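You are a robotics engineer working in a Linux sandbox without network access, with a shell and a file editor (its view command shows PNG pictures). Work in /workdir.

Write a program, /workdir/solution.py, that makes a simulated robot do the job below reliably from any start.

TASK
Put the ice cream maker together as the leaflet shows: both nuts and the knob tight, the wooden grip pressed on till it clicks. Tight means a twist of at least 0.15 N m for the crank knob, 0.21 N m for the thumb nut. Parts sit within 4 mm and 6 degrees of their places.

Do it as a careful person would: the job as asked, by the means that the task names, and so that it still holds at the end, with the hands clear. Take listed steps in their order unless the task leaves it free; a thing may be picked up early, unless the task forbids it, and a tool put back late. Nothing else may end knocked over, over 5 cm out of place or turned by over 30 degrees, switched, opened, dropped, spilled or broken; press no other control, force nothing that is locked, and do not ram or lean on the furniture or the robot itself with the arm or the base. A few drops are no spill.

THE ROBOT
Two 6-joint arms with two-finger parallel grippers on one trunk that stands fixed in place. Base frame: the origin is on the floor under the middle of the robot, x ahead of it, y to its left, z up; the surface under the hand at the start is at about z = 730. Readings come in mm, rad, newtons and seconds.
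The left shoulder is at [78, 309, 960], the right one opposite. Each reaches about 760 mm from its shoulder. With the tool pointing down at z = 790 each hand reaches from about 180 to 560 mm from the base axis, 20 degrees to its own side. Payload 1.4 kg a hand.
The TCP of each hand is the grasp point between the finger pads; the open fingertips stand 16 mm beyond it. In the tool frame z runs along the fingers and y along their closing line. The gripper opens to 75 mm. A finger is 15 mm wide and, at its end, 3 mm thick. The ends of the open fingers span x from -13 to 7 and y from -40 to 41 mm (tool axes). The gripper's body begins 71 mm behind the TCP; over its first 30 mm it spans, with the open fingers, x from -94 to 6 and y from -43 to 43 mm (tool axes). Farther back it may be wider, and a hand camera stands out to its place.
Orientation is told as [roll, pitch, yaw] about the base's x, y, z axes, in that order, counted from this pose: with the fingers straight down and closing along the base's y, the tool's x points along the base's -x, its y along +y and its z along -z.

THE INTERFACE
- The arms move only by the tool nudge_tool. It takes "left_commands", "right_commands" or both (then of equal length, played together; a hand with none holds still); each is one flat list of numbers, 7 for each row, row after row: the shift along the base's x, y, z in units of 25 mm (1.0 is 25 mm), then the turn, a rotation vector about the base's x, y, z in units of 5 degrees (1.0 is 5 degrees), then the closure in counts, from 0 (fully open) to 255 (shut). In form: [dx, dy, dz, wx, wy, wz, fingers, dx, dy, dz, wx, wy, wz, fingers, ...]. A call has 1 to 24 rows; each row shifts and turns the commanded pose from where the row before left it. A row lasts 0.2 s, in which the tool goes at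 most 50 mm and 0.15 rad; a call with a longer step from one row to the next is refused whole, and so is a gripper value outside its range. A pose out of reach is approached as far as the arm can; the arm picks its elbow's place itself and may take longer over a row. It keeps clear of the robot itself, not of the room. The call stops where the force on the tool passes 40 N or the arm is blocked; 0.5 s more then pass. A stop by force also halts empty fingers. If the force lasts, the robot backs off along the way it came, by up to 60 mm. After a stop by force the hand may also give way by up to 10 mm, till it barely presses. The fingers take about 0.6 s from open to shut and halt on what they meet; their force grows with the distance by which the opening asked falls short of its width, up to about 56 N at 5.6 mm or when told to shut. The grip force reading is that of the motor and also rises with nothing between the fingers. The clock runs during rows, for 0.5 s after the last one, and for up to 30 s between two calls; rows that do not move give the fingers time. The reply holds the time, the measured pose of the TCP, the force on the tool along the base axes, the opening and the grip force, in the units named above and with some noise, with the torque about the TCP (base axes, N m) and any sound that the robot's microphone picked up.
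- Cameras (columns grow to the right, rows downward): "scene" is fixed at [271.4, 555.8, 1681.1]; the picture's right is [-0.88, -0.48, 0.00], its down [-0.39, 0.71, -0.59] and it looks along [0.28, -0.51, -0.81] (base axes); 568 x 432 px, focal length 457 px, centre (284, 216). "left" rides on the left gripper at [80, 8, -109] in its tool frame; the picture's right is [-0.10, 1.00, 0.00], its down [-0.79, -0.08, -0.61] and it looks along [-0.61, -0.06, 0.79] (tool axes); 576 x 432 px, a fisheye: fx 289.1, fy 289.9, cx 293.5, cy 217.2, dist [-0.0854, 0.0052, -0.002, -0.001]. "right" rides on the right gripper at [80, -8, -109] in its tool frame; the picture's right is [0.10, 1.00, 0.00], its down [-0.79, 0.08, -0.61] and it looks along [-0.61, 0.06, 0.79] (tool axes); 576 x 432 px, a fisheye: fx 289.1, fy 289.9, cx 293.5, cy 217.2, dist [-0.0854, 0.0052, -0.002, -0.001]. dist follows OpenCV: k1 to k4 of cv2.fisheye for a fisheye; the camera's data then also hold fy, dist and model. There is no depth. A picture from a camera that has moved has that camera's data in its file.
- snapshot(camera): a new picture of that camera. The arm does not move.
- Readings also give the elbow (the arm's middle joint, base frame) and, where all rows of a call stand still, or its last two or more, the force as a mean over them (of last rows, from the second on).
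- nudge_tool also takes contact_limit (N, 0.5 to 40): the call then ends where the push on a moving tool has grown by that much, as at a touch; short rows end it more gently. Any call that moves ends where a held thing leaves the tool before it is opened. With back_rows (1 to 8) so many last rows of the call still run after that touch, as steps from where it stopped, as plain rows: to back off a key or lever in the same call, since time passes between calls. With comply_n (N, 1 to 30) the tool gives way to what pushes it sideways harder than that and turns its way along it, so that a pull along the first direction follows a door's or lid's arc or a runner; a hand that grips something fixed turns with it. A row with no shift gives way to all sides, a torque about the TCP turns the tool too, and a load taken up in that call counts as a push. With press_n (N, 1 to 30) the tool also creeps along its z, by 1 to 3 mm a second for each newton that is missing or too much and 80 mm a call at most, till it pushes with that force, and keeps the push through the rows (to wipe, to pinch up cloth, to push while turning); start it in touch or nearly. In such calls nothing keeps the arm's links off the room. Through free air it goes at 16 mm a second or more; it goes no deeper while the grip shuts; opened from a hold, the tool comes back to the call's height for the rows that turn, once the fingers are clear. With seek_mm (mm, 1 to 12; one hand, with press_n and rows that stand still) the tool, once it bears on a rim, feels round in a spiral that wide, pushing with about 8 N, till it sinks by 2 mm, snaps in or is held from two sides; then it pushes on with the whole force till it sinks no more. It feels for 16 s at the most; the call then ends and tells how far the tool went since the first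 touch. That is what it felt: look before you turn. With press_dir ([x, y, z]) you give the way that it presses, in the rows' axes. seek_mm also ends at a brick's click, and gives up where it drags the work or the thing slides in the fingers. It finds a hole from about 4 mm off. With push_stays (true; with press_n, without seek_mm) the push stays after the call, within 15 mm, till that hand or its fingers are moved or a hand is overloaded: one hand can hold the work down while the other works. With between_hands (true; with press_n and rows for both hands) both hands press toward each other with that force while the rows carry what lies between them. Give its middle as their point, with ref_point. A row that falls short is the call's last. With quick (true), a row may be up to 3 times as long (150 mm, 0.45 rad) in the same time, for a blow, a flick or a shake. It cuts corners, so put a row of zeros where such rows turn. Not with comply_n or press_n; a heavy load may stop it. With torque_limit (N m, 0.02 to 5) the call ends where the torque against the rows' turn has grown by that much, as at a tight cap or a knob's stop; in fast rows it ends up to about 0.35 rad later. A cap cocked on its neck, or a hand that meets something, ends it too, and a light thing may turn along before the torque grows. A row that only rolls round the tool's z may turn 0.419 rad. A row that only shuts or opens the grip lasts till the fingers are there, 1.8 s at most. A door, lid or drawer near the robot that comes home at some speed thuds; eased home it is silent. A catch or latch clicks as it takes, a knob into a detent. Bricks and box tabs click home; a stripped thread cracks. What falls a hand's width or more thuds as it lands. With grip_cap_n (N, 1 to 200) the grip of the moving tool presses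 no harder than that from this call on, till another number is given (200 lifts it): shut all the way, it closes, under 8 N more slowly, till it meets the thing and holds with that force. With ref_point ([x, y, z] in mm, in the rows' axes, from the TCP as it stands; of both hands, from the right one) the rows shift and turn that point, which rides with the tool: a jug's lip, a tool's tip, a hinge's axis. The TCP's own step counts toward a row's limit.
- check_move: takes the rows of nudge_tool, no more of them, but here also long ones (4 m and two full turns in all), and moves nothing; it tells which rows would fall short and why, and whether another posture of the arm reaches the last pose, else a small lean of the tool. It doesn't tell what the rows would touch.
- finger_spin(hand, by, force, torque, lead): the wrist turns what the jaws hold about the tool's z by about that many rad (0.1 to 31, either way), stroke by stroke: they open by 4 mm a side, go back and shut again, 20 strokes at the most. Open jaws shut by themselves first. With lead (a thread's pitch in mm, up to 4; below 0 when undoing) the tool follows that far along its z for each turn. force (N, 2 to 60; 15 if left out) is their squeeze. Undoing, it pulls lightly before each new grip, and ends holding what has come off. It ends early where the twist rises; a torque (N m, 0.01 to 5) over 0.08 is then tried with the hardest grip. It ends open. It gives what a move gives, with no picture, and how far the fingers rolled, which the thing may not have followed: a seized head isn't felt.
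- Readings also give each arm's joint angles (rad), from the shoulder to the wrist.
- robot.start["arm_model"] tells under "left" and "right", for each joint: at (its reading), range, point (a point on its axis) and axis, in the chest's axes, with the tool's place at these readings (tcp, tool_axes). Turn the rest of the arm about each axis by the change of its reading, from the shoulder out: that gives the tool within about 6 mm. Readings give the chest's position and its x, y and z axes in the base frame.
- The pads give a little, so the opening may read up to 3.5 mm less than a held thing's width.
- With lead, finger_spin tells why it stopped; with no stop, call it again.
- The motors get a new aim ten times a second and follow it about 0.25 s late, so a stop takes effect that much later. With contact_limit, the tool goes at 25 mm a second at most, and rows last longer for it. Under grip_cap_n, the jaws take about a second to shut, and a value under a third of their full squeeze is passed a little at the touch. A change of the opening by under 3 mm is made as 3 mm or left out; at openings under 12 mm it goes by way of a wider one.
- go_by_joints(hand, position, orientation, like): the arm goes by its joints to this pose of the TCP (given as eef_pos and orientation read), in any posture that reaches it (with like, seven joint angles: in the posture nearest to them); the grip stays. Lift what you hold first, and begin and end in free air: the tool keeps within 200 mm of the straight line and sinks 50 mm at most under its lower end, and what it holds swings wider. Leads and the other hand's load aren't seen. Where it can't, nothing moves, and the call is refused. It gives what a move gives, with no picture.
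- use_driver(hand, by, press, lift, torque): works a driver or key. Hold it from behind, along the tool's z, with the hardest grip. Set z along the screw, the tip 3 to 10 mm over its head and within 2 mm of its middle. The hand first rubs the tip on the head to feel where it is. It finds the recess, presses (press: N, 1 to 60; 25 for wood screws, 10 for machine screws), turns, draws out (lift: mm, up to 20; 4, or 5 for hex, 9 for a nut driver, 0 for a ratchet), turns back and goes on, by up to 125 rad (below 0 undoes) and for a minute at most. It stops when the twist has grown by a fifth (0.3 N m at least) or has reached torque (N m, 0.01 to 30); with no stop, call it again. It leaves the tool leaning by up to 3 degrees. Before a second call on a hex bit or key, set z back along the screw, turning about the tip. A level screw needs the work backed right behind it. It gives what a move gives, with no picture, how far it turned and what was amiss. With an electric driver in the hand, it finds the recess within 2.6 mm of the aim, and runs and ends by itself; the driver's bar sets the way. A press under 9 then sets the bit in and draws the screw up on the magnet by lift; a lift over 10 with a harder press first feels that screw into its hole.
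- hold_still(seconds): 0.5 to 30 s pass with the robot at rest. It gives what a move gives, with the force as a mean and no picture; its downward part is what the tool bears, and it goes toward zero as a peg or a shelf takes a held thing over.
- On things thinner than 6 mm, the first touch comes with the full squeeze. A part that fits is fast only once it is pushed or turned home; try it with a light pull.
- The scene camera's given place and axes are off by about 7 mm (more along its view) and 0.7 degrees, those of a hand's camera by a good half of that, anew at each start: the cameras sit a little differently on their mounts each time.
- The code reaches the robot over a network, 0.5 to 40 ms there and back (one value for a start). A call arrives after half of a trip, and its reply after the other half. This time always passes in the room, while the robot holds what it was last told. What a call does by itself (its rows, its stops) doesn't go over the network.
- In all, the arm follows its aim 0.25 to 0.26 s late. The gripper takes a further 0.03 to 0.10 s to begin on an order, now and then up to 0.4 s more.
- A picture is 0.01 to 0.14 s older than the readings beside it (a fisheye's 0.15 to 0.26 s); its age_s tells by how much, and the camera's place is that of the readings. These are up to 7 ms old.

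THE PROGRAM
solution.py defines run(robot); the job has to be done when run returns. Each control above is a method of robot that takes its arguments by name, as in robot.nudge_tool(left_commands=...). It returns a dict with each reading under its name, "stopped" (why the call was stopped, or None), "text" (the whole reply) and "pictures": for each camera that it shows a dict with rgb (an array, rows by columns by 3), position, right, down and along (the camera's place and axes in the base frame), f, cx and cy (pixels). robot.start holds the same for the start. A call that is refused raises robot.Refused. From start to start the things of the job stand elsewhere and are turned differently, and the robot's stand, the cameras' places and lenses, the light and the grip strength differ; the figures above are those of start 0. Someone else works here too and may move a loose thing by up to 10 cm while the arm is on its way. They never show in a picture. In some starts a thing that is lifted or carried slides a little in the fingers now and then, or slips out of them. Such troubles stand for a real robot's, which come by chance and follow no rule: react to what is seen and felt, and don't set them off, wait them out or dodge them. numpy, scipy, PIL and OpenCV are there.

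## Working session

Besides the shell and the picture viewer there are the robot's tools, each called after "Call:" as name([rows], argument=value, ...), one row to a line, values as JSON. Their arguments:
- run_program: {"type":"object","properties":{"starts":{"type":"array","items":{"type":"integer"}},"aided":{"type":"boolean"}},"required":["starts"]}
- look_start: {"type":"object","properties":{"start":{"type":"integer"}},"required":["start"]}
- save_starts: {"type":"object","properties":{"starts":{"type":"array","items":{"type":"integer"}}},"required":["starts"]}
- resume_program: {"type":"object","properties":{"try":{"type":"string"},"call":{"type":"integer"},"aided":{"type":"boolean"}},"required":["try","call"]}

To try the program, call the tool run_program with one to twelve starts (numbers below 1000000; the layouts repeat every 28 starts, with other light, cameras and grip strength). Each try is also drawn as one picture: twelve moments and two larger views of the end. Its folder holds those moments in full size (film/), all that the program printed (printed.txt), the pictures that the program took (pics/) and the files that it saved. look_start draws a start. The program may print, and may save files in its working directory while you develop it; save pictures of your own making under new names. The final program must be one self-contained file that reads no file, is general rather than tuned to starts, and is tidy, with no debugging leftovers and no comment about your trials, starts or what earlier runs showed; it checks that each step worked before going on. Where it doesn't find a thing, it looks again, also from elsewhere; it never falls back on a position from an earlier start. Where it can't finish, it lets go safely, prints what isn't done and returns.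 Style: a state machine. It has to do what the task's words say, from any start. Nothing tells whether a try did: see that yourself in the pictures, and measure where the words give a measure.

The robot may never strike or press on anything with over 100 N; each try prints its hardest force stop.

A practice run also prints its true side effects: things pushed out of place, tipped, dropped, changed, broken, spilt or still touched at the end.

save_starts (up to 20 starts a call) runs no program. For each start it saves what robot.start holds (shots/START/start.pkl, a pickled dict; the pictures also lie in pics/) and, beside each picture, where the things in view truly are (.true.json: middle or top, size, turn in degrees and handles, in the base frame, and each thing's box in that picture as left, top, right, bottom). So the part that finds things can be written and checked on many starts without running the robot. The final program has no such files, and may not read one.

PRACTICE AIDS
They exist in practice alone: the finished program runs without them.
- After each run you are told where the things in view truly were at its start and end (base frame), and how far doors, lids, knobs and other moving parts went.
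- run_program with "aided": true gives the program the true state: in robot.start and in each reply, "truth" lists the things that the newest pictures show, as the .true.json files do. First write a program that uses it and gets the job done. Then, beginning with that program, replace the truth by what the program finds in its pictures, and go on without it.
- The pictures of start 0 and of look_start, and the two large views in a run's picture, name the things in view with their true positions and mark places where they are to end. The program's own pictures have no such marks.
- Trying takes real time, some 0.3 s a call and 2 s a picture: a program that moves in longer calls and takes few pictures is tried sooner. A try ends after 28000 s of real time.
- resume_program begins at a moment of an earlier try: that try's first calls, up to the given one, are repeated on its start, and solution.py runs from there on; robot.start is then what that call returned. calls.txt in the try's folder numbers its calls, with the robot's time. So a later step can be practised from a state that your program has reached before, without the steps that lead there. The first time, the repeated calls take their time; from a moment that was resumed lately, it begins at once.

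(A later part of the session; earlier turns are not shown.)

View /workdir/v/a.png

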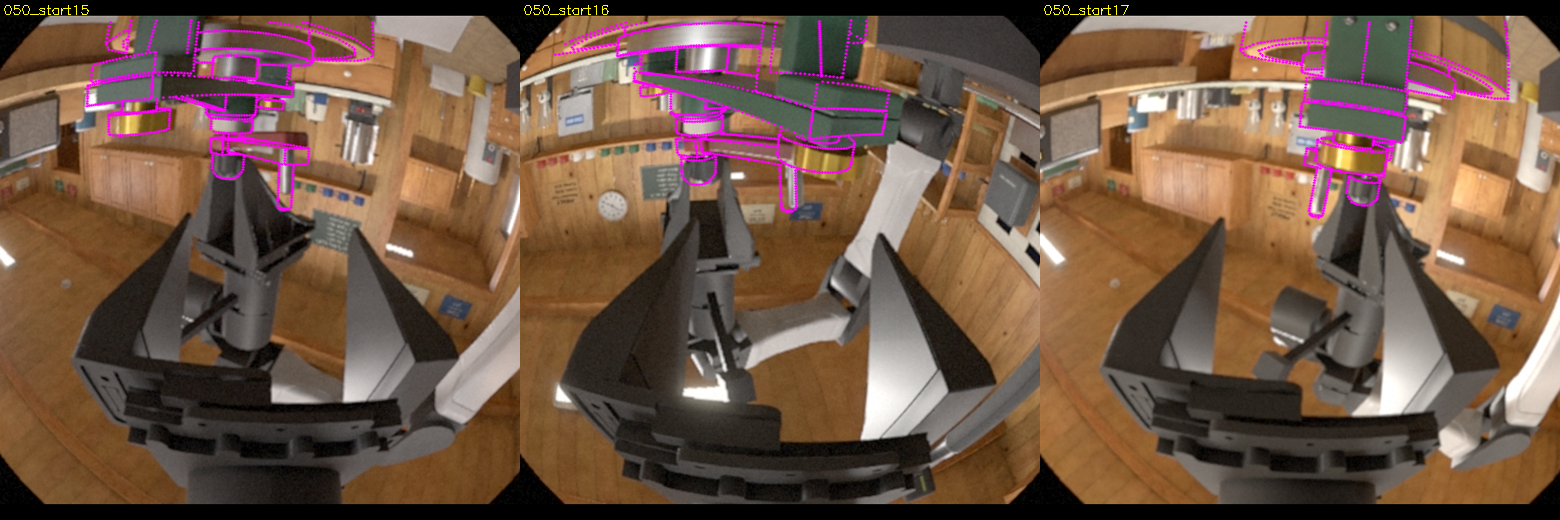

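```bash
cd /workdir && wc -l dev/src/*.py && cat dev/src/90_job.py
```

```text
   243 dev/src/10_geometry.py
   103 dev/src/20_meshes.py
    96 dev/src/25_shapes.py
   109 dev/src/30_pictures.py
   113 dev/src/40_fitting.py
   121 dev/src/50_calibration.py
   103 dev/src/55_finding.py
   184 dev/src/60_arms.py
   273 dev/src/70_world.py
   123 dev/src/72_handling.py
   284 dev/src/75_plans.py
    98 dev/src/78_seeing.py
   453 dev/src/80_skills.py
   196 dev/src/90_job.py
  2499 total


# --------------------------------------------------------------------- job

ORDER = [CAN, DASHER, LID, FRAME, NUT, NUT, BUSHING, CRANK, KNOB, GRIP]
PATIENCE, STEP_EFFORT = 15, 0.25


class State(Enum):
    SURVEY = auto()
    SEARCH = auto()
    INSPECT = auto()
    PLAN = auto()
    DRAG = auto()
    FETCH = auto()
    PUT_DOWN = auto()
    INSERT = auto()
    SCREW = auto()
    PRESS = auto()
    CHECK = auto()
    RECOVER = auto()
    FINISH = auto()
    END = auto()


class Job:
    """The state machine. Each state is the method of its name, which returns the next state.

    The effort counts the setbacks and the steps since a part was last fitted.
    """

    def __init__(self, robot):
        self.rig = Rig(robot)
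        self.world = World(self.rig)
        self.site = self.transfer = self.part = None
        self.effort = self.vain_sweeps = 0

    def run(self, state=State.SURVEY):
        while state is not State.END:
            try:
                state = getattr(self, state.name.lower())()
            except Setback as setback:
                print(f"Setback: {setback}.")
                self.effort += 1
                state = State.RECOVER if self.effort < PATIENCE else State.FINISH

    def survey(self):
        world = self.world
        pictures = sweep(world, int(self.effort))
        corrections, world.clutter = calibrate(pictures)
        for arm in self.rig.arms:
            arm.offsets, arm.mount = corrections[arm.side]
        world.find_table(pictures)
        world.parts = [Part(shape, lying(shape, world.table), lost=True) for shape in (TUB, *ORDER)]
        world.find_parts(pictures)
        world.level_on_parts(pictures)
        return State.PLAN

    def search(self):
        pictures = sweep(self.world, self.vain_sweeps)
        self.world.miss_parts(pictures)
        self.world.find_parts(pictures, after_fall=True)
        for part in self.world.parts:
            if part.lost:
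                part.false_finds.clear()
                self.vain_sweeps += 1
                raise Setback(f"the {part.shape.name} is not found")
        return State.PLAN

    def inspect(self):
        see_stance(self.world, self.part, list(views(self.world, self.part.middle)))
        return State.PLAN

    def plan(self):
        world = self.world
        waiting = [part for part in world.parts if part.shape is not TUB and not part.fitted]
        self.effort += STEP_EFFORT
        if not waiting or self.effort > PATIENCE:
            return State.FINISH
        held = next(filter(None, map(world.load_of, self.rig.arms)), None)
        if held:
            return self.begin(plan_putting_down(world, held), State.PUT_DOWN)
        if any(part.lost for part in world.parts):
            return State.SEARCH
        for self.part in waiting:
            if self.part.unsure:
                return State.INSPECT
        tub = world.part(TUB)
        if self.site is None or not self.site.reached or apart(self.site.pose, tub.pose) > 15:
            self.site = site_as_it_stands(world) or (self.site if self.site and not self.site.reached else choose_site(world))
        if not self.site.reached:
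            transfer = plan_bringing_tub(world, self.site)
            return self.begin(transfer, State.DRAG if transfer and transfer.part is tub else State.FETCH)
        for self.part in waiting:
            if self.part.carrier is tub:
                return self.fastening()
        shape = min((part.shape for part in waiting), key=ORDER.index)
        transfers = (plan_fitting(world, self.site, part) for part in waiting if part.shape is shape)
        return self.begin(max(filter(None, transfers), key=lambda transfer: transfer.seats, default=None), State.FETCH)

    def begin(self, transfer, state):
        if transfer is None:
            raise Setback("no way is found to go on")
        self.transfer, self.part = transfer, transfer.part
        park(self.world, self.rig.other(transfer.arm))
        return state

    def fastening(self):
        """The state that follows once the part is set on the assembly."""
        return State.SCREW if HANDLING[self.part.shape].twist else State.PRESS if self.part.shape is GRIP else State.CHECK

    def drag(self):
        drag(self.world, self.transfer)
        return State.PLAN

    def fetch(self):
        take(self.world, self.transfer)
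        return State.INSERT if self.transfer.seats else State.PUT_DOWN

    def put_down(self):
        put_down(self.world, self.part, self.transfer.end)
        return State.PLAN

    def insert(self):
        world, site, part, arm, end = self.world, self.site, self.part, self.transfer.arm, self.transfer.end
        handling, self.rig.heard = HANDLING[part.shape], ""
        screwing = Screwing(world, site, part, end) if handling.twist else None
        if screwing:
            end = upright(end[:3, 3], yaw_of(screwing.at(screwing.first - 5 * DEG) @ part.local))
        travel(world, arm, raised(end @ inverse(part.local), handling.travel + 25))
        try:
            insert(world, site, part, end, screwing and screwing.start)
        except Setback:
            arm.relax()
            if not arm.is_empty:
                raise
            print(f"The {part.shape.name} has slipped out over its seat.")
        rest = way_to_seat(world, site, part, part.pose)(handling.stop)
        part.put(rest @ DROOP if part.shape is CRANK else rest, world.part(TUB))
        let_go(arm, 50 if part.shape is CAN else max(40, TABLE + 255 + FINGERTIP - arm.pose[2, 3]))
        return self.fastening()

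    def screw(self):
        world, part = self.world, self.part
        screwing = Screwing(world, self.site, part, part.pose)
        screwing.approach()
        screwing.run_down()
        part.put(upright(screwing.seat()), part.carrier)
        let_go(screwing.arm, 45)
        if part.shape is KNOB:
            free_crank(world, screwing.other)
        return State.CHECK

    def press(self):
        press_grip(self.world, self.part)
        return State.CHECK

    def check(self):
        world, part, seen = self.world, self.part, False
        for picture in views(world, raised(part.pose, part.shape.level)[:3, 3]):
            see_assembly(world, picture)
            if see_on_tub(world, part, picture, heights=np.arange(8, HANDLING[part.shape].travel, 8)):
                seen = True
                if is_in_place(world, self.site, part, picture.eye):
                    part.fitted, self.effort = True, 0
                    return State.PLAN
        part.put(part.pose, None)
        part.lost = not seen
        raise Setback(f"the {part.shape.name} is not seen in its place")

    def recover(self):
        for arm in self.rig.arms:
            withdraw(self.world, arm)
        return State.SURVEY if self.world.table is None else State.PLAN

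    def finish(self):
        """Lets go of everything, takes the hands away, and tells what is not done."""
        world = self.world
        for arm in self.rig.arms:
            with suppress(Setback):
                withdraw(world, arm)
            with suppress(Setback):
                transfer = world.load_of(arm) and plan_putting_down(world, world.load_of(arm))
                if transfer:
                    put_down(world, transfer.part, transfer.end)
        for arm in self.rig.arms:
            with suppress(Setback):
                park(world, arm)
        undone = ORDER[sum(part.fitted for part in world.parts):]
        if undone:
            print("Not done:", ", ".join(shape.name for shape in undone))
        return State.END


def run(robot):
    Job(robot).run()
```

```bash
cd /workdir && cat dev/src/78_seeing.py
```

```text
# ------------------------------------------------------------------ seeing

def sighting(mesh, prior, doubt, picture, scenery, guesses=()):
    """The mesh's pose in the picture, or None if it is not there.

    If it fits poorly, it is sought farther off and at the guesses, pairs of a pose and its doubt.
    """
    result = fit(mesh, prior, doubt, [picture], scenery)
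    if result.support < 0.55:
        others = [fit(mesh, *guess, [picture], scenery) for guess in ((prior, 9 * doubt), *guesses)]
        others = [other for other in others if other.support * other.count > result.support * result.count]
        best = max(others, key=lambda other: other.support, default=result)
        result = best if best.support > result.support + 0.08 else result
    return result.pose if result.support > 0.33 and result.count > 15 else None


def see(world, part, picture, doubt, guesses=()):
    """Corrects the part's pose by the picture. Returns whether that shows it."""
    T = sighting(part.shape.mesh, part.pose, doubt, picture, world.scenery(part), guesses)
    if T is not None:
        part.put(T, part.carrier)
    return T is not None


def see_loose(world, part, picture):
    """Corrects the pose of a part that stands on the table, or lies askew on other things."""
    stands, T = part.skin[:, 2].min() < TABLE + 8, settled(part.shape, part.pose)
    if stands:
        part.put(moved(T, part.middle - apply(T, part.shape.middle)), None)
    if not see(world, part, picture, spread(3, 2, 0.3 if stands else 3, 3 if part.stance.period else 0)):
        part.lost = True
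        raise Setback(f"the {part.shape.name} is not where it was")


def see_stance(world, part, pictures):
    """Tells from close pictures which way up the part lies, and where."""
    scenery, best = world.scenery(part), (0, None)
    reach = 50 + 1.5 * length(part.shape.middle)
    overview = Overview(pictures, scenery, part.middle[:2] - reach, part.middle[:2] + reach, 1.0)
    for stance in part.shape.stances:
        places = [T for _, T in overview.candidates(stance, 1)]
        if stance is part.stance:
            places.append(settled(part.shape, part.pose) @ inverse(stance.rest))
        step = 2 * np.pi if not stance.period else 30 * DEG if length(stance.middle) < 20 else np.pi / 2
        for guess in [turned for T in places for turned in turns(T, step)]:
            doubt = spread(2.5, 2, 0.3, 10 if step < 1 else 3 if stance.period else 0)
            fits = [fit(stance.mesh, guess @ stance.rest, doubt, [picture], scenery) for picture in pictures]
            merits = [(result.support - 0.3) * result.count for result in fits]
            best = max(best, (sum(merits), fits[np.argmax(merits)].pose), key=lambda choice: choice[0])
    if best[1] is None:
        part.false_finds.append(part.middle)
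        part.lost = True
        raise Setback(f"the {part.shape.name} is not seen from close by")
    part.put(best[1], None)
    part.unsure, part.false_finds = False, []


def see_in_hand(world, part, picture, size):
    """Sees how the part sits in the fingers, even if it has slid or swung. Returns whether it is there."""
    pads = part.carrier.pose @ pose((0, 0, 8))
    slid = [raised(part.pose, -slide) for slide in np.arange(0, min(part.skin[:, 2].max() - pads[2, 3] + 6, 60), 8)]
    swung = [pads @ pose(rotation=rot_y(angle * DEG)) @ inverse(pads) @ part.pose
             for angle in (-60, -45, -30, -15, 15, 30, 45, 60)]
    return see(world, part, picture, play(part.pose, pads, size * vec(1.2, 0.6, 1.2), size * vec(1, 1.5, 1)),
               [(T, play(T, pads, vec(3, 1, 3), vec(1, 6, 1))) for T in slid + swung])


def see_assembly(world, picture, size=1.0, spin=0.5):
    """Corrects the pose of the tub with all that is in it, if enough of it is in view."""
    tub, parts = world.part(TUB), [part for part in world.assembly() if part.fitted or part.shape is TUB]
    mesh = Mesh(*[placed(inverse(tub.pose) @ part.pose, solid) for part in parts for solid in part.shape.mesh.solids])
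    top = levelled(tub.pose @ pose(180 * UP))
    prior = top @ pose(-180 * UP)
    doubt = play(prior, top, size * vec(2.5, 2.5, 2), vec(0.4, 0.4, spin))
    T = sighting(mesh, prior, doubt, picture, world.scenery(*parts))
    if T is not None:
        tub.put(T, None)
    elif len(Trace(mesh, prior, picture, [*world.scenery(*parts), *picture.hand()], 700).pixels) > 30:
        tub.lost = True
        raise Setback("the tub is not where it was")


def see_on_tub(world, part, picture, size=1.0, heights=()):
    """Corrects the pose of a part of the assembly, which may be stuck this much higher. Returns whether it is seen."""
    droop = 4 if part.shape is CRANK and not world.part(KNOB).fitted else 1
    doubt = play(part.pose, part.pose, size * vec(1, 1, 1.5), vec(1, droop, 3 if part.shape.period else 0))
    return see(world, part, picture, doubt, [(raised(part.pose, height), 4 * doubt) for height in heights])


def see_seat(world, part, picture, size):
    """Corrects the poses of what the part is to sit on. The dasher and the crank have some play."""
    see_assembly(world, picture, size)
    if part.shape in (LID, FRAME, BUSHING, CRANK):
        see(world, world.part(DASHER), picture, spread(0.3, 0.3, 0.7 if part.shape is LID else 0.15, 3))
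    if part.shape is GRIP:
        see_on_tub(world, world.part(CRANK), picture, 0.5)
```

```bash
cd /workdir && cat dev/src/80_skills.py
```

```text
# ------------------------------------------------------------------ skills

BACK = pose((0, 0, -45))
PARK = DEG * vec(-40, -20, 106, 69, 90, 0)
SURVEY = DEG * np.array([
    (-30, 12, 75, 78, 74, 28), (-38, 15, 77, 74, 60, 50), (-43, -40, 111, 74, 68, 56), (16, -11, 99, 81, 78, 29),
    (20, 7, 82, 80, 93, 23), (29, 28, 43, 81, 100, -11), (49, -33, 102, 79, 115, -38), (49, -12, 113, 49, 136, -41),
    (4, 8, 89, 69, 126, -61), (-24, 22, 55, 77, 99, -75)])


def room_for(world, arm, opening, but=()):
    other = world.rig.other(arm)
    return world.space(arm, opening, but, more=[arm_skin(other, other.joints)])


def travel(world, arm, goal):
    """Takes the arm to a pose of the tool or to joint angles, clear of everything."""
    q = goal if goal.ndim == 1 else arm.angles_for(arm.within_reach(goal))
    if q is None:
        raise Setback(f"a pose is out of the {arm.name} arm's reach")
    if world.load_of(arm):
        arm.swing(*room_for(world, arm, arm.opening).path(q, world.peril), speed=0.5)
    else:
        arm.swing(*room_for(world, arm, 75).path(q, lambda points: 1), speed=0.9)


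def park(world, arm):
    if abs(arm.joints - PARK).max() > 5 * DEG:
        travel(world, arm, PARK)


def sweep(world, repeat):
    """Pictures of the whole table, from both hands. Each repeat takes them from other places."""
    pictures = []
    for arm in world.rig.arms:
        park(world, world.rig.other(arm))
        for q in SURVEY + np.sin(2.4 * repeat) * DEG * vec(12, 0, 0, 0, -8, 25):
            if arm.leeway(q) > 0 and room_for(world, arm, 75).clearance(q) > 10:
                with suppress(Setback):
                    travel(world, arm, q)
                    pictures.append(arm.look())
    return pictures


def views(world, point):
    """Pictures of this point: first from where the nearer hand is, then from other sides."""
    near, far = sorted(world.rig.arms, key=lambda arm: length(arm.pose[:3, 3] - point))
    tools, pictures = [pinch(point, -70, yaw, lean) for yaw in range(0, 360, 20) for lean in (10, 40)], [near.look()]
    yield pictures[0]
    for arm in (near, far, near):
        tools = [tool for tool in tools if length((tool @ arm.mount)[:3, 3] - pictures[-1].eye) > 110]
        index = world.space(arm, 75).station([[tool] for tool in tools])[1]
        if index is not None:
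            park(world, world.rig.other(arm))
            travel(world, arm, tools[index])
            pictures.append(arm.look())
            yield pictures[-1]


def rise(arm, height, way=raised):
    arm.glide(arm.within_reach(way(arm.pose, height)), speed=0.35)


def close_on(arm, tool, width, force, what):
    """Brings the open fingers to the tool pose and shuts them on a thing of this width."""
    arm.settle(tool, 1.5)
    arm.grip(0, force)
    if arm.is_empty or abs(arm.opening - width) > 5:
        raise Setback(f"the fingers have not closed on the {what}")
    arm.held_width = arm.opening


def check_hold(world, part, picture, size):
    arm = part.carrier
    if not see_in_hand(world, part, picture, size) or arm.is_empty or arm.opening < arm.held_width - 3:
        raise Setback(f"the {part.shape.name} has slid in the fingers")


def let_go(arm, height, way=raised):
    arm.relax()
    arm.grip(arm.opening + 18)
    rise(arm, height, way)
    arm.grip(75)


def back_off(arm):
    """Lets go and draws the level fingers back."""
    arm.relax()
    arm.grip(arm.opening + 28)
    arm.glide(arm.pose @ BACK)
    arm.grip(75)


def comes_loose(arm):
    """Tugs lightly upward. Returns whether the held part comes along."""
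    before = arm.pose
    arm.glide(raised(before, 6))
    return arm.pose[2, 3] - before[2, 3] > 3.5


def lift_of(world, part):
    """How far the part has to rise to be free of the table, or of the assembly."""
    handling, foot = HANDLING[part.shape], part.skin[:, 2].min()
    if apart(part.pose, world.part(TUB).pose) > 125 or foot < TABLE + 8:
        return TABLE + handling.lift - foot
    return apply(world.part(handling.host).pose, handling.seat)[2] + handling.travel + 20 - part.pose[2, 3]


def withdraw(world, arm):
    """Gets a hand clear after a setback. It keeps a part only if that is loose."""
    arm.relax()
    part = world.load_of(arm)
    if part and arm.is_empty:
        part.put(settled(part.shape, part.pose), None)
        part.lost = True
    elif part and HANDLING[part.shape].twist and not comes_loose(arm):
        part.put(part.pose, world.part(TUB))
    elif part:
        rise(arm, max(lift_of(world, part), 0))
        return
    if arm.closure > 0 and tilt_of(arm.pose) < 105 * DEG:
        back_off(arm)
    elif arm.closure > 0:
        let_go(arm, 45)


def take(world, transfer):
    """Takes a part up, and sees how it sits in the fingers."""
    part, arm, grasp = transfer.part, transfer.arm, transfer.grasp
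    handling, hold = HANDLING[part.shape], inverse(part.pose) @ transfer.pick
    arm.ask_width(75)
    travel(world, arm, above(transfer.pick, handling.lift))
    see_loose(world, part, arm.look())
    arm.ask_width(grasp.opening)
    arm.settle(above(part.pose @ hold, handling.lift - 15), 2.5, 3)
    close_on(arm, part.pose @ hold, grasp.width, handling.force, part.shape.name)
    slid = (inverse(arm.pose) @ part.pose @ hold)[:3, 3] * (1, 0, 1)
    part.put(arm.pose @ pose(slid) @ inverse(hold), arm)
    if handling.twist and part.pose[2, 3] > TABLE + 180 and not comes_loose(arm):
        raise Setback(f"the {part.shape.name} is on its thread")
    for _ in range(3):
        rise(arm, lift_of(world, part), raised if part.pose[2, 3] > TABLE + 150 else above)
        check_hold(world, part, arm.look(), 1.5)
        if lift_of(world, part) < 25:
            return


def lower(arm, way, height, push=4.0):
    """Goes down the way, a tool pose for each height, in short legs till the load rests on something.

    Returns the height at which it rests under a light push.
    """
    foot = way(0)[2, 3]
    left = arm.pose[2, 3] - foot
    while left > height + 1:
        step = min(left - height, 8)
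        arm.glide(way(left - step), speed=0.2)
        before, left = left, arm.pose[2, 3] - foot
        if before - left < step / 2:
            break
    arm.push(-push * UP)
    return arm.pose[2, 3] - foot


def put_down(world, part, spot):
    """Sets the held part on the table. If its hold is not seen, it is let down by touch alone."""
    arm, lift = part.carrier, HANDLING[part.shape].lift
    travel(world, arm, above(spot @ inverse(part.local), lift))
    seen = see_in_hand(world, part, arm.look(), 0.7)
    tool = arm.within_reach(spot @ inverse(part.local))
    if seen:
        arm.settle(above(tool, 7), 2)
    if lower(arm, lambda height: above(tool, height), -2, push=1.5) > (12 if seen else lift):
        raise Setback(f"the {part.shape.name} does not come down on the table")
    part.put(settled(part.shape, part.pose), None)
    part.unsure = abs(tilt_of(spot) - tilt_of(part.shape.rest)) > 5 * DEG
    let_go(arm, lift, above)
    if not part.unsure:
        see_loose(world, part, arm.look())


def way_to_seat(world, site, part, like):
    """For each height over its seat, the held part's pose. It is turned as nearly like this as it fits."""
    handling = HANDLING[part.shape]
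    seat = min(seats_of(world, part, site), key=lambda seat: apart(seat, like))
    turn = yaw_of(like) - yaw_of(seat)
    seat = seat @ upright((0, 0, 0), turn - (wrap(turn, handling.seat_period) if handling.seat_period else 0))
    aside = np.zeros(3)
    if part.shape in (LID, FRAME):
        aside = (apply(world.part(DASHER).pose, 208 * UP) - seat[:3, 3]) * (1, 1, 0)
    return lambda height: moved(seat, height * UP + aside * np.interp(height, (22, handling.travel - 28), (0, 1)))


def next_try(misses, line):
    """The likeliest place of a seat after misses at these places, all in units of its catch.

    It is most in doubt along the level line of sight.
    """
    grid = np.mgrid[-5:5.1:0.2, -5:5.1:0.2, 0:1].T[0]
    squares = (grid @ line / 1.4) ** 2 + (grid @ np.cross(UP, line) / 0.9) ** 2
    chances = np.exp(-squares / 2) + 0.03 * np.exp(-squares / 12)
    for miss in misses:
        chances *= 1 - 0.7 * np.exp(-length(grid - miss) ** 4)
    return grid.reshape(-1, 3)[ndimage.gaussian_filter(chances, 2.5).argmax()]


def insert(world, site, part, like, takes=None):
    """Sets the held part on its seat, or on the tip of its thread, and tries anew till it takes."""
    arm, handling = part.carrier, HANDLING[part.shape]
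    height, error, misses = handling.travel + 4, 0.0, []
    line = (part.pose - arm.pose @ arm.mount)[:3, 3]

    def sight(size, shift=np.zeros(3), spin=0):
        picture = arm.look()
        check_hold(world, part, picture, 0.5)
        see_seat(world, part, picture, size)
        way, shift = way_to_seat(world, site, part, like), shift + line / line[2] * np.clip(error, -4, 4)
        return lambda height: moved(way(height), shift, handling.spin * spin * UP) @ inverse(part.local)

    arm.settle(arm.within_reach(sight(1.0)(height + 2)), 1.5)
    if handling.twist:
        # A touch on the stud, off its middle, tells the error along the line of sight.
        way = sight(0.4, 4.5 * arm.pose[:3, 1])
        arm.settle(way(height), 0.7)
        error = lower(arm, way, handling.travel - 2) - handling.travel
        arm.glide(raised(arm.pose, 5))
    for spin in (0,) * 6 + (1, -1, 0, 2, -2, 0) * 3:
        aim = next_try(misses, unit(line * (1, 1, 0)))
        way = sight(0.4, handling.catch * aim, spin)
        arm.settle(way(height), 0.7)
        left = lower(arm, way, handling.stop + handling.drop, push=0 if handling.drop else 4)
        misses += [aim, *[aim + (arm.pose - way(left))[:3, 3] / handling.catch] * 2]
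        if left < handling.stop + handling.slack and (takes is None or takes()):
            return
        if handling.twist:
            error += max(left - handling.travel, 0) / 2
        height = min(left + 5, handling.travel + 4)
        arm.glide(way(height))
    raise Setback(f"the {part.shape.name} does not go home")


def is_in_place(world, site, part, eye):
    """Whether the part is on its seat. A picture from this eye tells little along the line of sight."""
    shift, turn = difference(part.pose, way_to_seat(world, site, part, part.pose)(0))
    line = unit(part.pose[:3, 3] - eye)
    leeway = 2.4 if part.shape is CRANK and not world.part(KNOB).fitted else 1
    return length(shift - 0.6 * (shift @ line) * line) < 3 * leeway and length(turn[:2]) < 6 * DEG * leeway


def drag(world, transfer):
    """Pulls the tub over the table by its wall, and watches how it follows."""
    tub, arm, grasp, end = transfer.part, transfer.arm, transfer.grasp, levelled(transfer.end)
    arm.ask_width(75)
    travel(world, arm, raised(transfer.pick, 50))
    see_assembly(world, arm.look(), spin=1.5)
    arm.ask_width(grasp.opening)
    arm.settle(raised(tub.pose @ grasp.tool, 35), 2.5, 3)
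    close_on(arm, tub.pose @ grasp.tool, grasp.width, 200, "tub")
    held, pull = arm.pose, 4.0
    for _ in range(int(apart(tub.pose, end) / 20) + 12):
        start, before = levelled(tub.pose), arm.pose
        shift, turn = difference(end, start)
        stride = np.r_[shift[:2], 0, 100 * turn[2]]
        if length(stride) < 10:
            break
        share = min(1, 35 / length(stride))
        tool = moved(spun(held, start[:3, 3], share * turn[2]), share * shift * (1, 1, 0))
        if arm.angles_for(tool, 2 * DEG) is None:
            break
        drift = unit(stride * (1, 1, 1, 0.6))
        lead = arm.give(pull * drift[:3] + 3 * UP, 60 * pull * drift[3] * UP, at=apply(start, 130 * UP))
        arm.glide(tool, lead=lead)
        shift, turn = difference(arm.pose, before)
        tub.put(moved(spun(tub.pose, before[:3, 3], turn[2]), shift * (1, 1, 0)), None)
        see_assembly(world, arm.look(), 1.5, spin=3)
        gone = np.r_[(tub.pose - start)[:2, 3], 0, 100 * wrap(yaw_of(tub.pose) - yaw_of(start))] @ unit(stride)
        pull = np.clip(pull + 2.5 * (1 - gone / length(share * stride)), 3, 12)
        held = moved(held, (arm.pose - held)[:3, 3] * (1, 1, 0), difference(arm.pose, held)[1] * UP)
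    let_go(arm, 50)
    see_assembly(world, arm.look(), 1.5, spin=3)


def level_crank(world):
    """The crank's pose when it does not droop."""
    return upright(apply(world.part(DASHER).pose, HANDLING[CRANK].seat), yaw_of(world.part(CRANK).pose))


def pin_of(crank):
    """An upright frame at the middle of the pin of a crank in this pose."""
    return levelled(crank @ pose((CRANK_PIN_X, 0, 22)))


def pin_grasp(world, arm):
    """The tool's pose in the pin's frame for holding the crank."""
    crank = world.part(CRANK)
    pin, level = pin_of(crank.pose), pin_of(level_crank(world))
    choices = [[pin @ grasp @ BACK, pin @ grasp, level @ grasp] for grasp in PIN_GRASPS]
    index = world.space(arm, 36, but=[crank, world.part(KNOB)]).station(choices)[1]
    if index is None:
        raise Setback("the crank's pin is out of reach")
    return PIN_GRASPS[index]


def steady_crank(world, arm):
    """Takes the crank by its pin and holds it level, so that it cannot turn along with the knob."""
    crank, grasp = world.part(CRANK), pin_grasp(world, arm)
    travel(world, arm, pin_of(crank.pose) @ grasp @ BACK)
    picture = arm.look()
    see_assembly(world, picture)
    see_on_tub(world, crank, picture)
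    arm.ask_width(36)
    close_on(arm, pin_of(crank.pose) @ grasp, 7.8, 40, "crank's pin")
    crank.put(level_crank(world), crank.carrier)
    arm.settle(pin_of(crank.pose) @ grasp, 3, tries=2)


def free_crank(world, arm):
    crank = world.part(CRANK)
    pin = apply(arm.pose, (0, 0, FINGERTIP - PIN_DEPTH))
    crank.put(upright(crank.pose[:3, 3], bearing(pin - crank.pose[:3, 3])), crank.carrier)
    back_off(arm)


class Screwing:
    """An upright hand that turns a part on its thread, stroke by stroke.

    Angles are the hand's yaw, counted from the direction away from the arm's base.
    A stroke runs from the angle first to the angle last. The other hand holds the crank for the knob.
    """

    def __init__(self, world, site, part, like):
        self.world, self.part, self.handling = world, part, HANDLING[part.shape]
        self.arm, self.other = site.arm, world.rig.other(site.arm)
        self.seat = lambda: way_to_seat(world, site, part, like)(0)[:3, 3]
        self.outward, self.height = bearing(self.seat() - arm_base(self.arm.side)), self.handling.stop
        self.width = self.handling.grasps[0].width
        beside = self.other.joints
        if part.shape is KNOB and not self.other.closure:
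            beside = self.other.angles_for(pin_of(level_crank(world)) @ pin_grasp(world, self.other))
        space = world.space(self.arm, self.width + 16, [*world.assembly(), part], [arm_skin(self.other, beside)])
        angles = np.arange(-140, 141, 4) * DEG
        joints = [self.arm.angles_for(self.at(angle), 3 * DEG) for angle in angles]
        arcs = ndimage.label([q is not None and space.clearance(q) > 6 for q in joints])[0]
        arc = angles[arcs == np.bincount(arcs, arcs > 0).argmax()]
        if not arcs.any() or arc[-1] - arc[0] < 50 * DEG:
            raise Setback(f"there is no room to turn the {part.shape.name}")
        self.first, self.last = arc[-1], arc[0]

    def at(self, angle):
        return pose(self.seat() + (self.height + 6.5 + FINGERTIP) * UP, tool_axes(self.outward + angle))

    @property
    def angle(self):
        return wrap(yaw_of(self.arm.pose) + np.pi - self.outward)

    def roll(self, end, way=None, push=0.0, speed=1.0, **options):
        """Turns the hand to this angle. Returns whether a torque limit stopped it."""
        arm, angles = self.arm, np.linspace(self.angle, end, int(abs(end - self.angle) / 0.1) + 2)
        aims = arm.aims_along(*map(way or self.at, angles[1:]))
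        aims += [jacobian(arm.side, q, forward(arm.side, q)[:3, 3])[2] * -push / STIFFNESS for q in aims]
        return arm.send(arm.paced(aims, speed), **options)

    def steady(self):
        if self.part.shape is KNOB and not self.other.closure:
            steady_crank(self.world, self.other)

    def start(self):
        """Turns the held part onto its thread. Returns whether a light tug leaves it there."""
        self.steady()
        tool, centre, angle = self.arm.pose, self.part.pose[:3, 3], self.angle
        self.roll(max(self.last, angle - np.pi), lambda now: spun(tool, centre, now - angle), push=3, speed=0.6)
        if not comes_loose(self.arm):
            return True
        self.roll(angle, lambda now: spun(raised(tool, 6), centre, now - angle))
        return False

    def regrip(self, angle, force):
        self.arm.glide(self.arm.pose)
        self.arm.grip(self.width + 16)
        self.roll(angle)
        see_assembly(self.world, self.arm.look(), 0.5)
        close_on(self.arm, self.at(angle), self.width, force, self.part.shape.name)

    def approach(self):
        """Brings the open hand down around the part, which is on its thread."""
        self.steady()
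        travel(self.world, self.arm, raised(self.at(self.first), 40))
        picture = self.arm.look()
        see_assembly(self.world, picture)
        if not see_on_tub(self.world, self.part, picture, 1.5):
            self.part.lost = True
            raise Setback(f"the {self.part.shape.name} is not seen on its thread")
        self.height = np.clip(self.part.pose[2, 3] - self.seat()[2], 0, self.handling.stop)
        self.arm.ask_width(self.width + 16)
        self.arm.settle(raised(self.at(self.first), 20), 2)
        self.arm.settle(self.at(self.first), 2)

    def run_down(self):
        """Turns the part with a light grip till it takes some twist, and then tight."""
        margins = itertools.chain((0.12, 0.10, 0.08, 0.06), itertools.repeat(0.04))
        for _ in range(int(10 * 2 * np.pi / (self.first - self.last))):
            self.regrip(self.first, self.handling.force)
            resisted = self.roll(self.last, torque_limit=0.13)
            self.height = max(self.height - PITCH * (self.first - self.angle) / (2 * np.pi), 0)
            if resisted and self.tighten(self.handling.twist + next(margins)):
                return
        raise Setback(f"the {self.part.shape.name} does not get tight")

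    def tighten(self, wanted):
        """Turns on in small steps with the hardest grip. Returns whether this twist was reached."""
        self.regrip(np.clip(self.angle, self.last + 50 * DEG, self.first), 200)
        twist = 0
        for _ in range(14):
            self.roll(self.angle - twist * 1000 / STIFFNESS[5] - 3 * DEG)
            twist = max(self.arm.torque[2] - WRIST_DRAG, 0)
            if twist > wanted:
                return True
        return False


def press_grip(world, grip):
    """Presses on the wooden grip's head with shut fingers, harder and harder till it clicks."""
    head = levelled(grip.pose)
    for pushes, arm in itertools.product(HEAD_PUSHES, world.rig.arms):
        tools = [head @ push for push in pushes]
        cost, index = world.space(arm, 0, but=[grip]).station([[raised(tool, 25), raised(tool, -5)] for tool in tools])
        if cost < 2:
            break
    else:
        raise Setback("the wooden grip's head is out of reach")
    park(world, world.rig.other(arm))
    travel(world, arm, raised(tools[index], 25))
    picture = arm.look()
    see_seat(world, grip, picture, 1.0)
    if not see(world, grip, picture, spread(2, 2, 1, 0)):
        raise Setback("the wooden grip is not seen on its pin")
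    top = apply(grip.pose, 52 * UP)
    tool = moved(tools[index], top - apply(head, 52 * UP))
    arm.grip(0, 30)
    arm.settle(raised(tool, 4), 1)
    lower(arm, lambda height: raised(tool, height), -1)
    for _ in range(8):
        if world.rig.has_heard_click() or arm.force[2] > 30:
            break
        arm.push(-4 * UP)
    arm.relax()
    rise(arm, 25)
    arm.grip(75)
    if not world.rig.has_heard_click():
        raise Setback("the wooden grip has not clicked")
    grip.put(levelled(world.part(CRANK).pose @ pose(HANDLING[GRIP].seat)), grip.carrier)
```

```bash
cd /workdir && cat dev/src/60_arms.py dev/src/72_handling.py
```

```text
# -------------------------------------------------------------------- arms

ROW_SHIFT, ROW_TURN = 45.0, 0.14
STRAIGHT_ELBOW = np.arctan2(-FOREARM[0], FOREARM[2])
STIFFNESS = vec(80, 80, 80, 10, 10, 6.5) * 1000
FRICTION = vec(0.25, 0.8, 0.5, 0.55, 0.5, 0.3) * DEG
WRIST_DRAG = 0.05


class Arm:
    """One arm. Poses and joints are true ones; aim and motors are the motors' angles."""

    def __init__(self, rig, name, side):
        self.rig, self.name, self.side = rig, name, side
        self.offsets, self.mount = np.zeros(6), nominal_mount(side)
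        self.closure, self.held_width, self.trim = 0, 0.0, np.zeros(6)
        self.take_readings()
        self.aim = self.motors

    def take_readings(self):
        """Takes the joint readings, made finer with the reading of the tool's pose."""
        q, position, angles, self.opening, self.force, self.torque = (
            np.array(self.rig.readings[f"{self.name}_{key}"], float) for key in
            ("joint angles", "eef_pos", "orientation", "gripper_width", "ft_force", "torque"))
        q, self.opening = np.delete(q, 2), float(self.opening)
        T = pose(position, Rotation.from_euler("xyz", angles).as_matrix() @ FINGERS_DOWN)
        weights = vec(5, 5, 5, 1000, 1000, 1000)
        J = weights[:, None] * jacobian(self.side, q, position)
        miss = weights * np.concatenate(difference(T, forward(self.side, q)))
        self.motors = q + np.linalg.solve(J.T @ J + 1e6 * np.eye(6), J.T @ miss)

    @property
    def joints(self):
        q = self.motors + self.offsets
        return q + sag(self.side, q, self.motors - self.aim)

    @property
    def pose(self):
        return self.pose_at(self.joints)

    @property
    def is_empty(self):
        """Whether the fingers have shut on nothing."""
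        return self.opening < 0.8

    def pose_at(self, q):
        return self.rig.stand @ forward(self.side, q)

    def leeway(self, q):
        """How far these angles are from the joints' ends and from a straight elbow."""
        motors = q - self.offsets
        return min(*motors - JOINT_LOW, *JOINT_HIGH - motors, motors[2] - STRAIGHT_ELBOW - 10 * DEG)

    def angles_for(self, T, leeway=0.0):
        """The joint angles for this pose of the tool, or None if it is out of reach."""
        q = inverse_kinematics(self.side, inverse(self.rig.stand) @ T)
        return q if q is not None and self.leeway(q) >= leeway else None

    def within_reach(self, T):
        """The tool's pose, leaning outward a little if the arm cannot reach it otherwise."""
        axis = unit(np.cross(T[:3, 3] - arm_base(self.side), UP))
        leaning = (moved(T, turn=axis * lean * DEG) for lean in range(0, 13, 2))
        return next((other for other in leaning if self.angles_for(other, 3 * DEG) is not None), T)

    def motors_for(self, goal):
        """The motors' angles for true joint angles or for a pose of the tool."""
        q = goal if goal.ndim == 1 else self.angles_for(goal)
        if q is None:
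            raise Setback(f"a pose is out of the {self.name} arm's reach")
        return q - self.offsets - sag(self.side, q)

    def rows(self, aims):
        poses = [forward(self.side, q) for q in (self.aim, *aims)]
        steps = [difference(b, a) for a, b in zip(poses, poses[1:])]
        return [float(v) for shift, turn in steps for v in (*shift / 25, *turn / (5 * DEG), self.closure)]

    def send(self, aims, **options):
        """Takes the motors through these angles, one in each row. Returns whether a torque limit stopped them."""
        for start in range(0, len(aims), 24):
            batch = np.clip(aims[start:start + 24], JOINT_LOW + 0.005, JOINT_HIGH - 0.005)
            stopped = self.rig.call("nudge_tool", **{f"{self.name}_commands": self.rows(batch)}, **options)
            short = "out of reach" in self.rig.readings["text"]
            self.aim = self.motors if stopped or short else batch[-1]
            if stopped and "torque_limit" in options and "torque" in stopped:
                return True
            if stopped or short:
                raise Setback(f"the {self.name} arm did not get through ({stopped or 'out of reach'})")
        return False

    def paced(self, aims, speed):
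        """Rows along a line through these angles that start and end gently."""
        aims = np.array([self.aim, *aims])
        aims = np.vstack([aims[:1], *[np.linspace(a, b, 5)[1:] for a, b in zip(aims, aims[1:])]])
        poses = [forward(self.side, q) for q in aims]
        steps = [difference(b, a) for a, b in zip(poses, poses[1:])]
        spans = np.cumsum([0] + [max(length(s) / ROW_SHIFT, length(t) / ROW_TURN, 1e-6) for s, t in steps])
        count = int(spans[-1] / speed) + 3
        paces = np.minimum(np.minimum(np.arange(1, count + 1), np.arange(count, 0, -1)), 2.5)
        at = np.cumsum(paces) / paces.sum() * spans[-1]
        return list(np.column_stack([np.interp(at, spans, column) for column in aims.T]))

    def swing(self, *path, speed=1.0):
        """Goes by the joints through these true angles."""
        self.send(self.paced([self.motors_for(q) + self.trim for q in path], speed))

    def aims_along(self, *poses):
        """Aims along straight lines of the tool, each ahead of its joint by the friction."""
        start = self.pose
        path, slack = [self.motors], self.motors - self.motors_for(self.joints)
        for a, b in zip((start, *poses), poses):
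            shift, turn = difference(b, a)
            count = int(max(length(shift) / 8, length(turn) / 0.05)) + 1
            path += [self.motors_for(between(a, b, k / count)) + slack for k in range(1, count + 1)]
        path = np.array(path)
        ahead = np.tanh((path[1:] - path[np.maximum(np.arange(len(path) - 1) - 1, 0)]) / (0.15 * DEG))
        return path[1:] + self.trim + FRICTION * ahead

    def glide(self, *poses, speed=0.25, lead=0.0):
        """Takes the tool along straight lines through these poses."""
        self.send(self.paced(self.aims_along(*poses) + lead, speed))

    def push(self, force):
        """Adds this force to what the tool bears on."""
        self.send(self.paced([self.aim + self.give(force)], 0.25))

    def relax(self):
        """Stops pushing."""
        self.trim = np.zeros(6)
        self.send(self.paced([self.motors], 0.25))

    def settle(self, T, within, tries=4, speed=0.25):
        """Takes the tool to this pose through free air, and corrects till it is this near."""
        for _ in range(tries):
            self.glide(T, speed=speed)
            self.trim = np.clip(self.trim + 0.5 * (self.angles_for(T, -1) - self.joints), -4 * DEG, 4 * DEG)
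            shift, turn = difference(T, self.pose)
            if length(shift * (1, 1, 0.6)) < within and length(turn) < within * 0.7 * DEG:
                return

    def give(self, force=(0, 0, 0), torque=(0, 0, 0), at=None):
        """How far the aim has to lead the motors for this force and torque (N mm) at a point."""
        point = apply(inverse(self.rig.stand), self.pose[:3, 3] if at is None else at)
        return jacobian(self.side, self.joints, point).T @ np.r_[force, torque] / STIFFNESS

    def ask_width(self, width):
        """The fingers go to this width with the next rows."""
        self.closure = float(np.clip(255 * (1 - width / 75), 0, 255))

    def grip(self, width, force=200.0):
        """Opens to this width, or shuts with this force."""
        self.ask_width(width)
        self.send([self.aim] * 2, grip_cap_n=force)

    def look(self):
        self.rig.call("hold_still", seconds=0.5)
        shot = self.rig.robot.snapshot(camera=self.name)["pictures"][self.name]
        return Picture(shot["rgb"], Lens(shot), self.side, self.joints, self.opening,
                       self.pose, self.pose @ self.mount)


class Rig:
    """The robot with its newest readings. Its stand levels the base frame with the table."""

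    def __init__(self, robot):
        self.robot, self.readings, self.stand, self.heard = robot, robot.start, pose(), ""
        self.arms = [Arm(self, "left", 1), Arm(self, "right", -1)]

    def other(self, arm):
        return self.arms[arm is self.arms[0]]

    def call(self, control, **arguments):
        try:
            self.readings = getattr(self.robot, control)(**arguments)
        except self.robot.Refused as refusal:
            raise Setback(f"{control} was refused: {refusal}") from None
        for arm in self.arms:
            arm.take_readings()
        self.heard += str(self.readings.get("heard", ""))
        return self.readings["stopped"]

    def has_heard_click(self):
        return "click" in self.heard or "snap" in self.heard


# ---------------------------------------------------------------- handling

FINGERTIP = FINGER_SECTIONS[0][0]


@dataclass(eq=False)
class Grasp:
    """A pose of the tool in a part's frame, and the part's width there. A spare one is for the table only."""
    tool: np.ndarray
    width: float
    cost: float = 0.0
    spare: bool = False

    @property
    def opening(self):
        return min(self.width + 28, 75)


def pinch(point, depth, yaw, lean):
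    """The tool's pose with its fingertips this far past the point."""
    return pose(point, tool_axes(yaw * DEG, lean * DEG)) @ pose((0, 0, depth - FINGERTIP))


def pinches(width, point, depth, leans, yaws=(0,), frame=pose(), spare=False):
    """Grasps at a point with each of these leans and yaws, the first ones at the least cost."""
    return [Grasp(frame @ pinch(point, depth - abs(lean) / 20, yaw, lean), width,
                  2 * spare + rank / 5 + abs(wrap(yaw, 180)) / 100, spare or lean < -15)
            for rank, lean in enumerate(leans) for yaw in yaws]


def above(tool, height):
    """The tool's pose this much higher: straight up, or back along the fingers if they lean backward."""
    return tool @ pose(height / tool[2, 2] * UP) if 0.25 < tool[2, 0] < 0.75 else raised(tool, height)


@dataclass(eq=False)
class Handling:
    """How a shape is taken, and where it goes.

    The grasps hold after each turn by grasp_period too. The seat is a place in the host's
    frame, and the part fits there after each turn by seat_period. It goes down to it by
    travel, from as far aside as catch and as far askew as spin. A light push leaves it at
    stop over the seat, give or take slack. A threaded part is then screwed on till it
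    bears the twist, in N m. A part with a drop gets no push, and slides that last bit by itself.
    A fallen part is taken across its waist, a width and a point, and tipped up by tipping.
    """
    grasps: list
    grasp_period: float
    force: float
    host: Shape
    seat: tuple
    seat_period: float
    travel: float
    catch: float
    spin: float = 0.0
    stop: float = 0.0
    slack: float = 4.0
    drop: float = 0.0
    twist: float = 0.0
    lift: float = 45.0
    waist: tuple = None
    tipping: float = 75 * DEG


HANDLING = {
    CAN: Handling(
        [grasp for y in (49, -49) for grasp in pinches(3, (0, y, 131), 9, (20, 30, 10, 45, 0, 60))],
        0, force=60, host=TUB, seat=(0, 0, 12), seat_period=0, travel=140, catch=3, tipping=90 * DEG),
    DASHER: Handling(
        pinches(13.6, (0, 0, 178), 12, (30, 20, 45, 60, 75, -30)),
        0, force=50, host=CAN, seat=(0, 0, 4), seat_period=0, travel=141, catch=2, slack=2.5, lift=70,
        waist=(13.6, (0, 0, 160)), tipping=90 * DEG),
    LID: Handling(
        pinches(32, (0, 0, 21), 7, (20, 30, 10, 40, 0, -20, -33)),
        0, force=50, host=CAN, seat=(0, 0, 137), seat_period=0, travel=91, catch=1.4,
        slack=5.5, drop=3.3),
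    FRAME: Handling(
        pinches(35.8, (0, 0, 18), 7, (20, 10, 30, 0, 40, -30), (0, 18, -18, 36, -36)),
        np.pi, force=55, host=TUB, seat=(0, 0, 181), seat_period=np.pi, travel=59, catch=1.4, spin=0.6 * DEG),
    NUT: Handling(
        pinches(27.7, (0, 0, 9.5), 6, (0, 10, 20, 30, 40, -20, -33)),
        0, force=35, host=TUB, seat=(STUD_X, 0, 190.4), seat_period=0, travel=10.6, catch=1.3,
        stop=8.2, slack=1.2, twist=0.21, waist=(27.7, (0, 0, 9.6))),
    BUSHING: Handling(
        pinches(30, (0, 0, 6), 4, (10, 20, 0, 30, 40, -20, -33)),
        0, force=35, host=DASHER, seat=(0, 0, 192.7), seat_period=0, travel=31.3, catch=1,
        waist=(30, (0, 0, 4.5))),
    CRANK: Handling(
        pinches(22.9, (0, 0, 7), 5, (10, 20, 0, 30, 40, -30), (0, 180))
        + pinches(7.8, (CRANK_PIN_X, 0, 24), 9, (20, 40, -30), range(0, 360, 30), spare=True),
        2 * np.pi, force=50, host=DASHER, seat=(0, 0, 202.4), seat_period=np.pi / 2, travel=21.6, catch=1.3,
        spin=6 * DEG, lift=55, waist=(7.8, (CRANK_PIN_X, 0, 26))),
    KNOB: Handling(
        pinches(23.6, (0, 0, 8.5), 6.5, (0, 10, 20, 30, 40, -20, -33)),
        0, force=35, host=DASHER, seat=(0, 0, 213.4), seat_period=0, travel=10.6, catch=1.2,
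        stop=8.2, slack=1.2, twist=0.15, waist=(23.6, (0, 0, 7.5))),
    GRIP: Handling(
        pinches(22, (-2, 0, 12), 8, (0, -10, 10, 25, 40, -30), (0, 180), inverse(GRIP.rest))
        + pinches(52, (0, 0, 11), 8, (20, 30, 40, -30), (90, -90), inverse(GRIP.rest), spare=True),
        2 * np.pi, force=45, host=CRANK, seat=(CRANK_PIN_X, 0, 8.7), seat_period=0, travel=26.8, catch=1.8,
        stop=2, slack=6),
}
TUB_GRASPS = [Grasp(turned @ pose((0, 87.7, 149.3), rot_x(-3.8 * DEG)) @ pinch((0, 0, 0), 20 + lean / 6, yaw, lean),
                    11.6, lean / 40)
              for lean in (0, 15, 30, 45, 60) for yaw in (0, 180) for turned in turns(pose(), 20 * DEG)]
TIPPING_LEANS, PLAIN_LEANS = ((0, -35), (180, 40)), ((0, 0), (180, 0), (0, 25), (180, 20))
PITCH, PIN_DEPTH = 1.25, 10
DROOP = pose((-0.9, 0, 2.5), rot_y(10 * DEG))
PIN_GRASPS = [pinch((0, 0, 0), PIN_DEPTH, 180 + yaw, lean) for yaw in range(-60, 61, 10) for lean in (90, 82)]
HEAD_PUSHES = [[turned @ pinch((0, 0, 52), 0, 0, lean) for turned in turns(pose(), 0)] for lean in (0, 10, 20, 30)]


@lru_cache(None)
def grasps_across(shape, stance, leans):
    """Grasps on a fallen part, as deep as the table lets them be. Each lean is a yaw from its top, and a lean."""
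    if HANDLING[shape].waist is None:
        return HANDLING[shape].grasps
    width, point = HANDLING[shape].waist
    tools = [pinch(apply(stance.rest, point), 12 if shape is DASHER else 5, *lean) for lean in leans]
    rises = [max(0, 2 - apply(tool, fingers(round(width)).vertices)[:, 2].min()) for tool in tools]
    return [Grasp(inverse(stance.rest) @ raised(tool, rise), width) for tool, rise in zip(tools, rises)]
```

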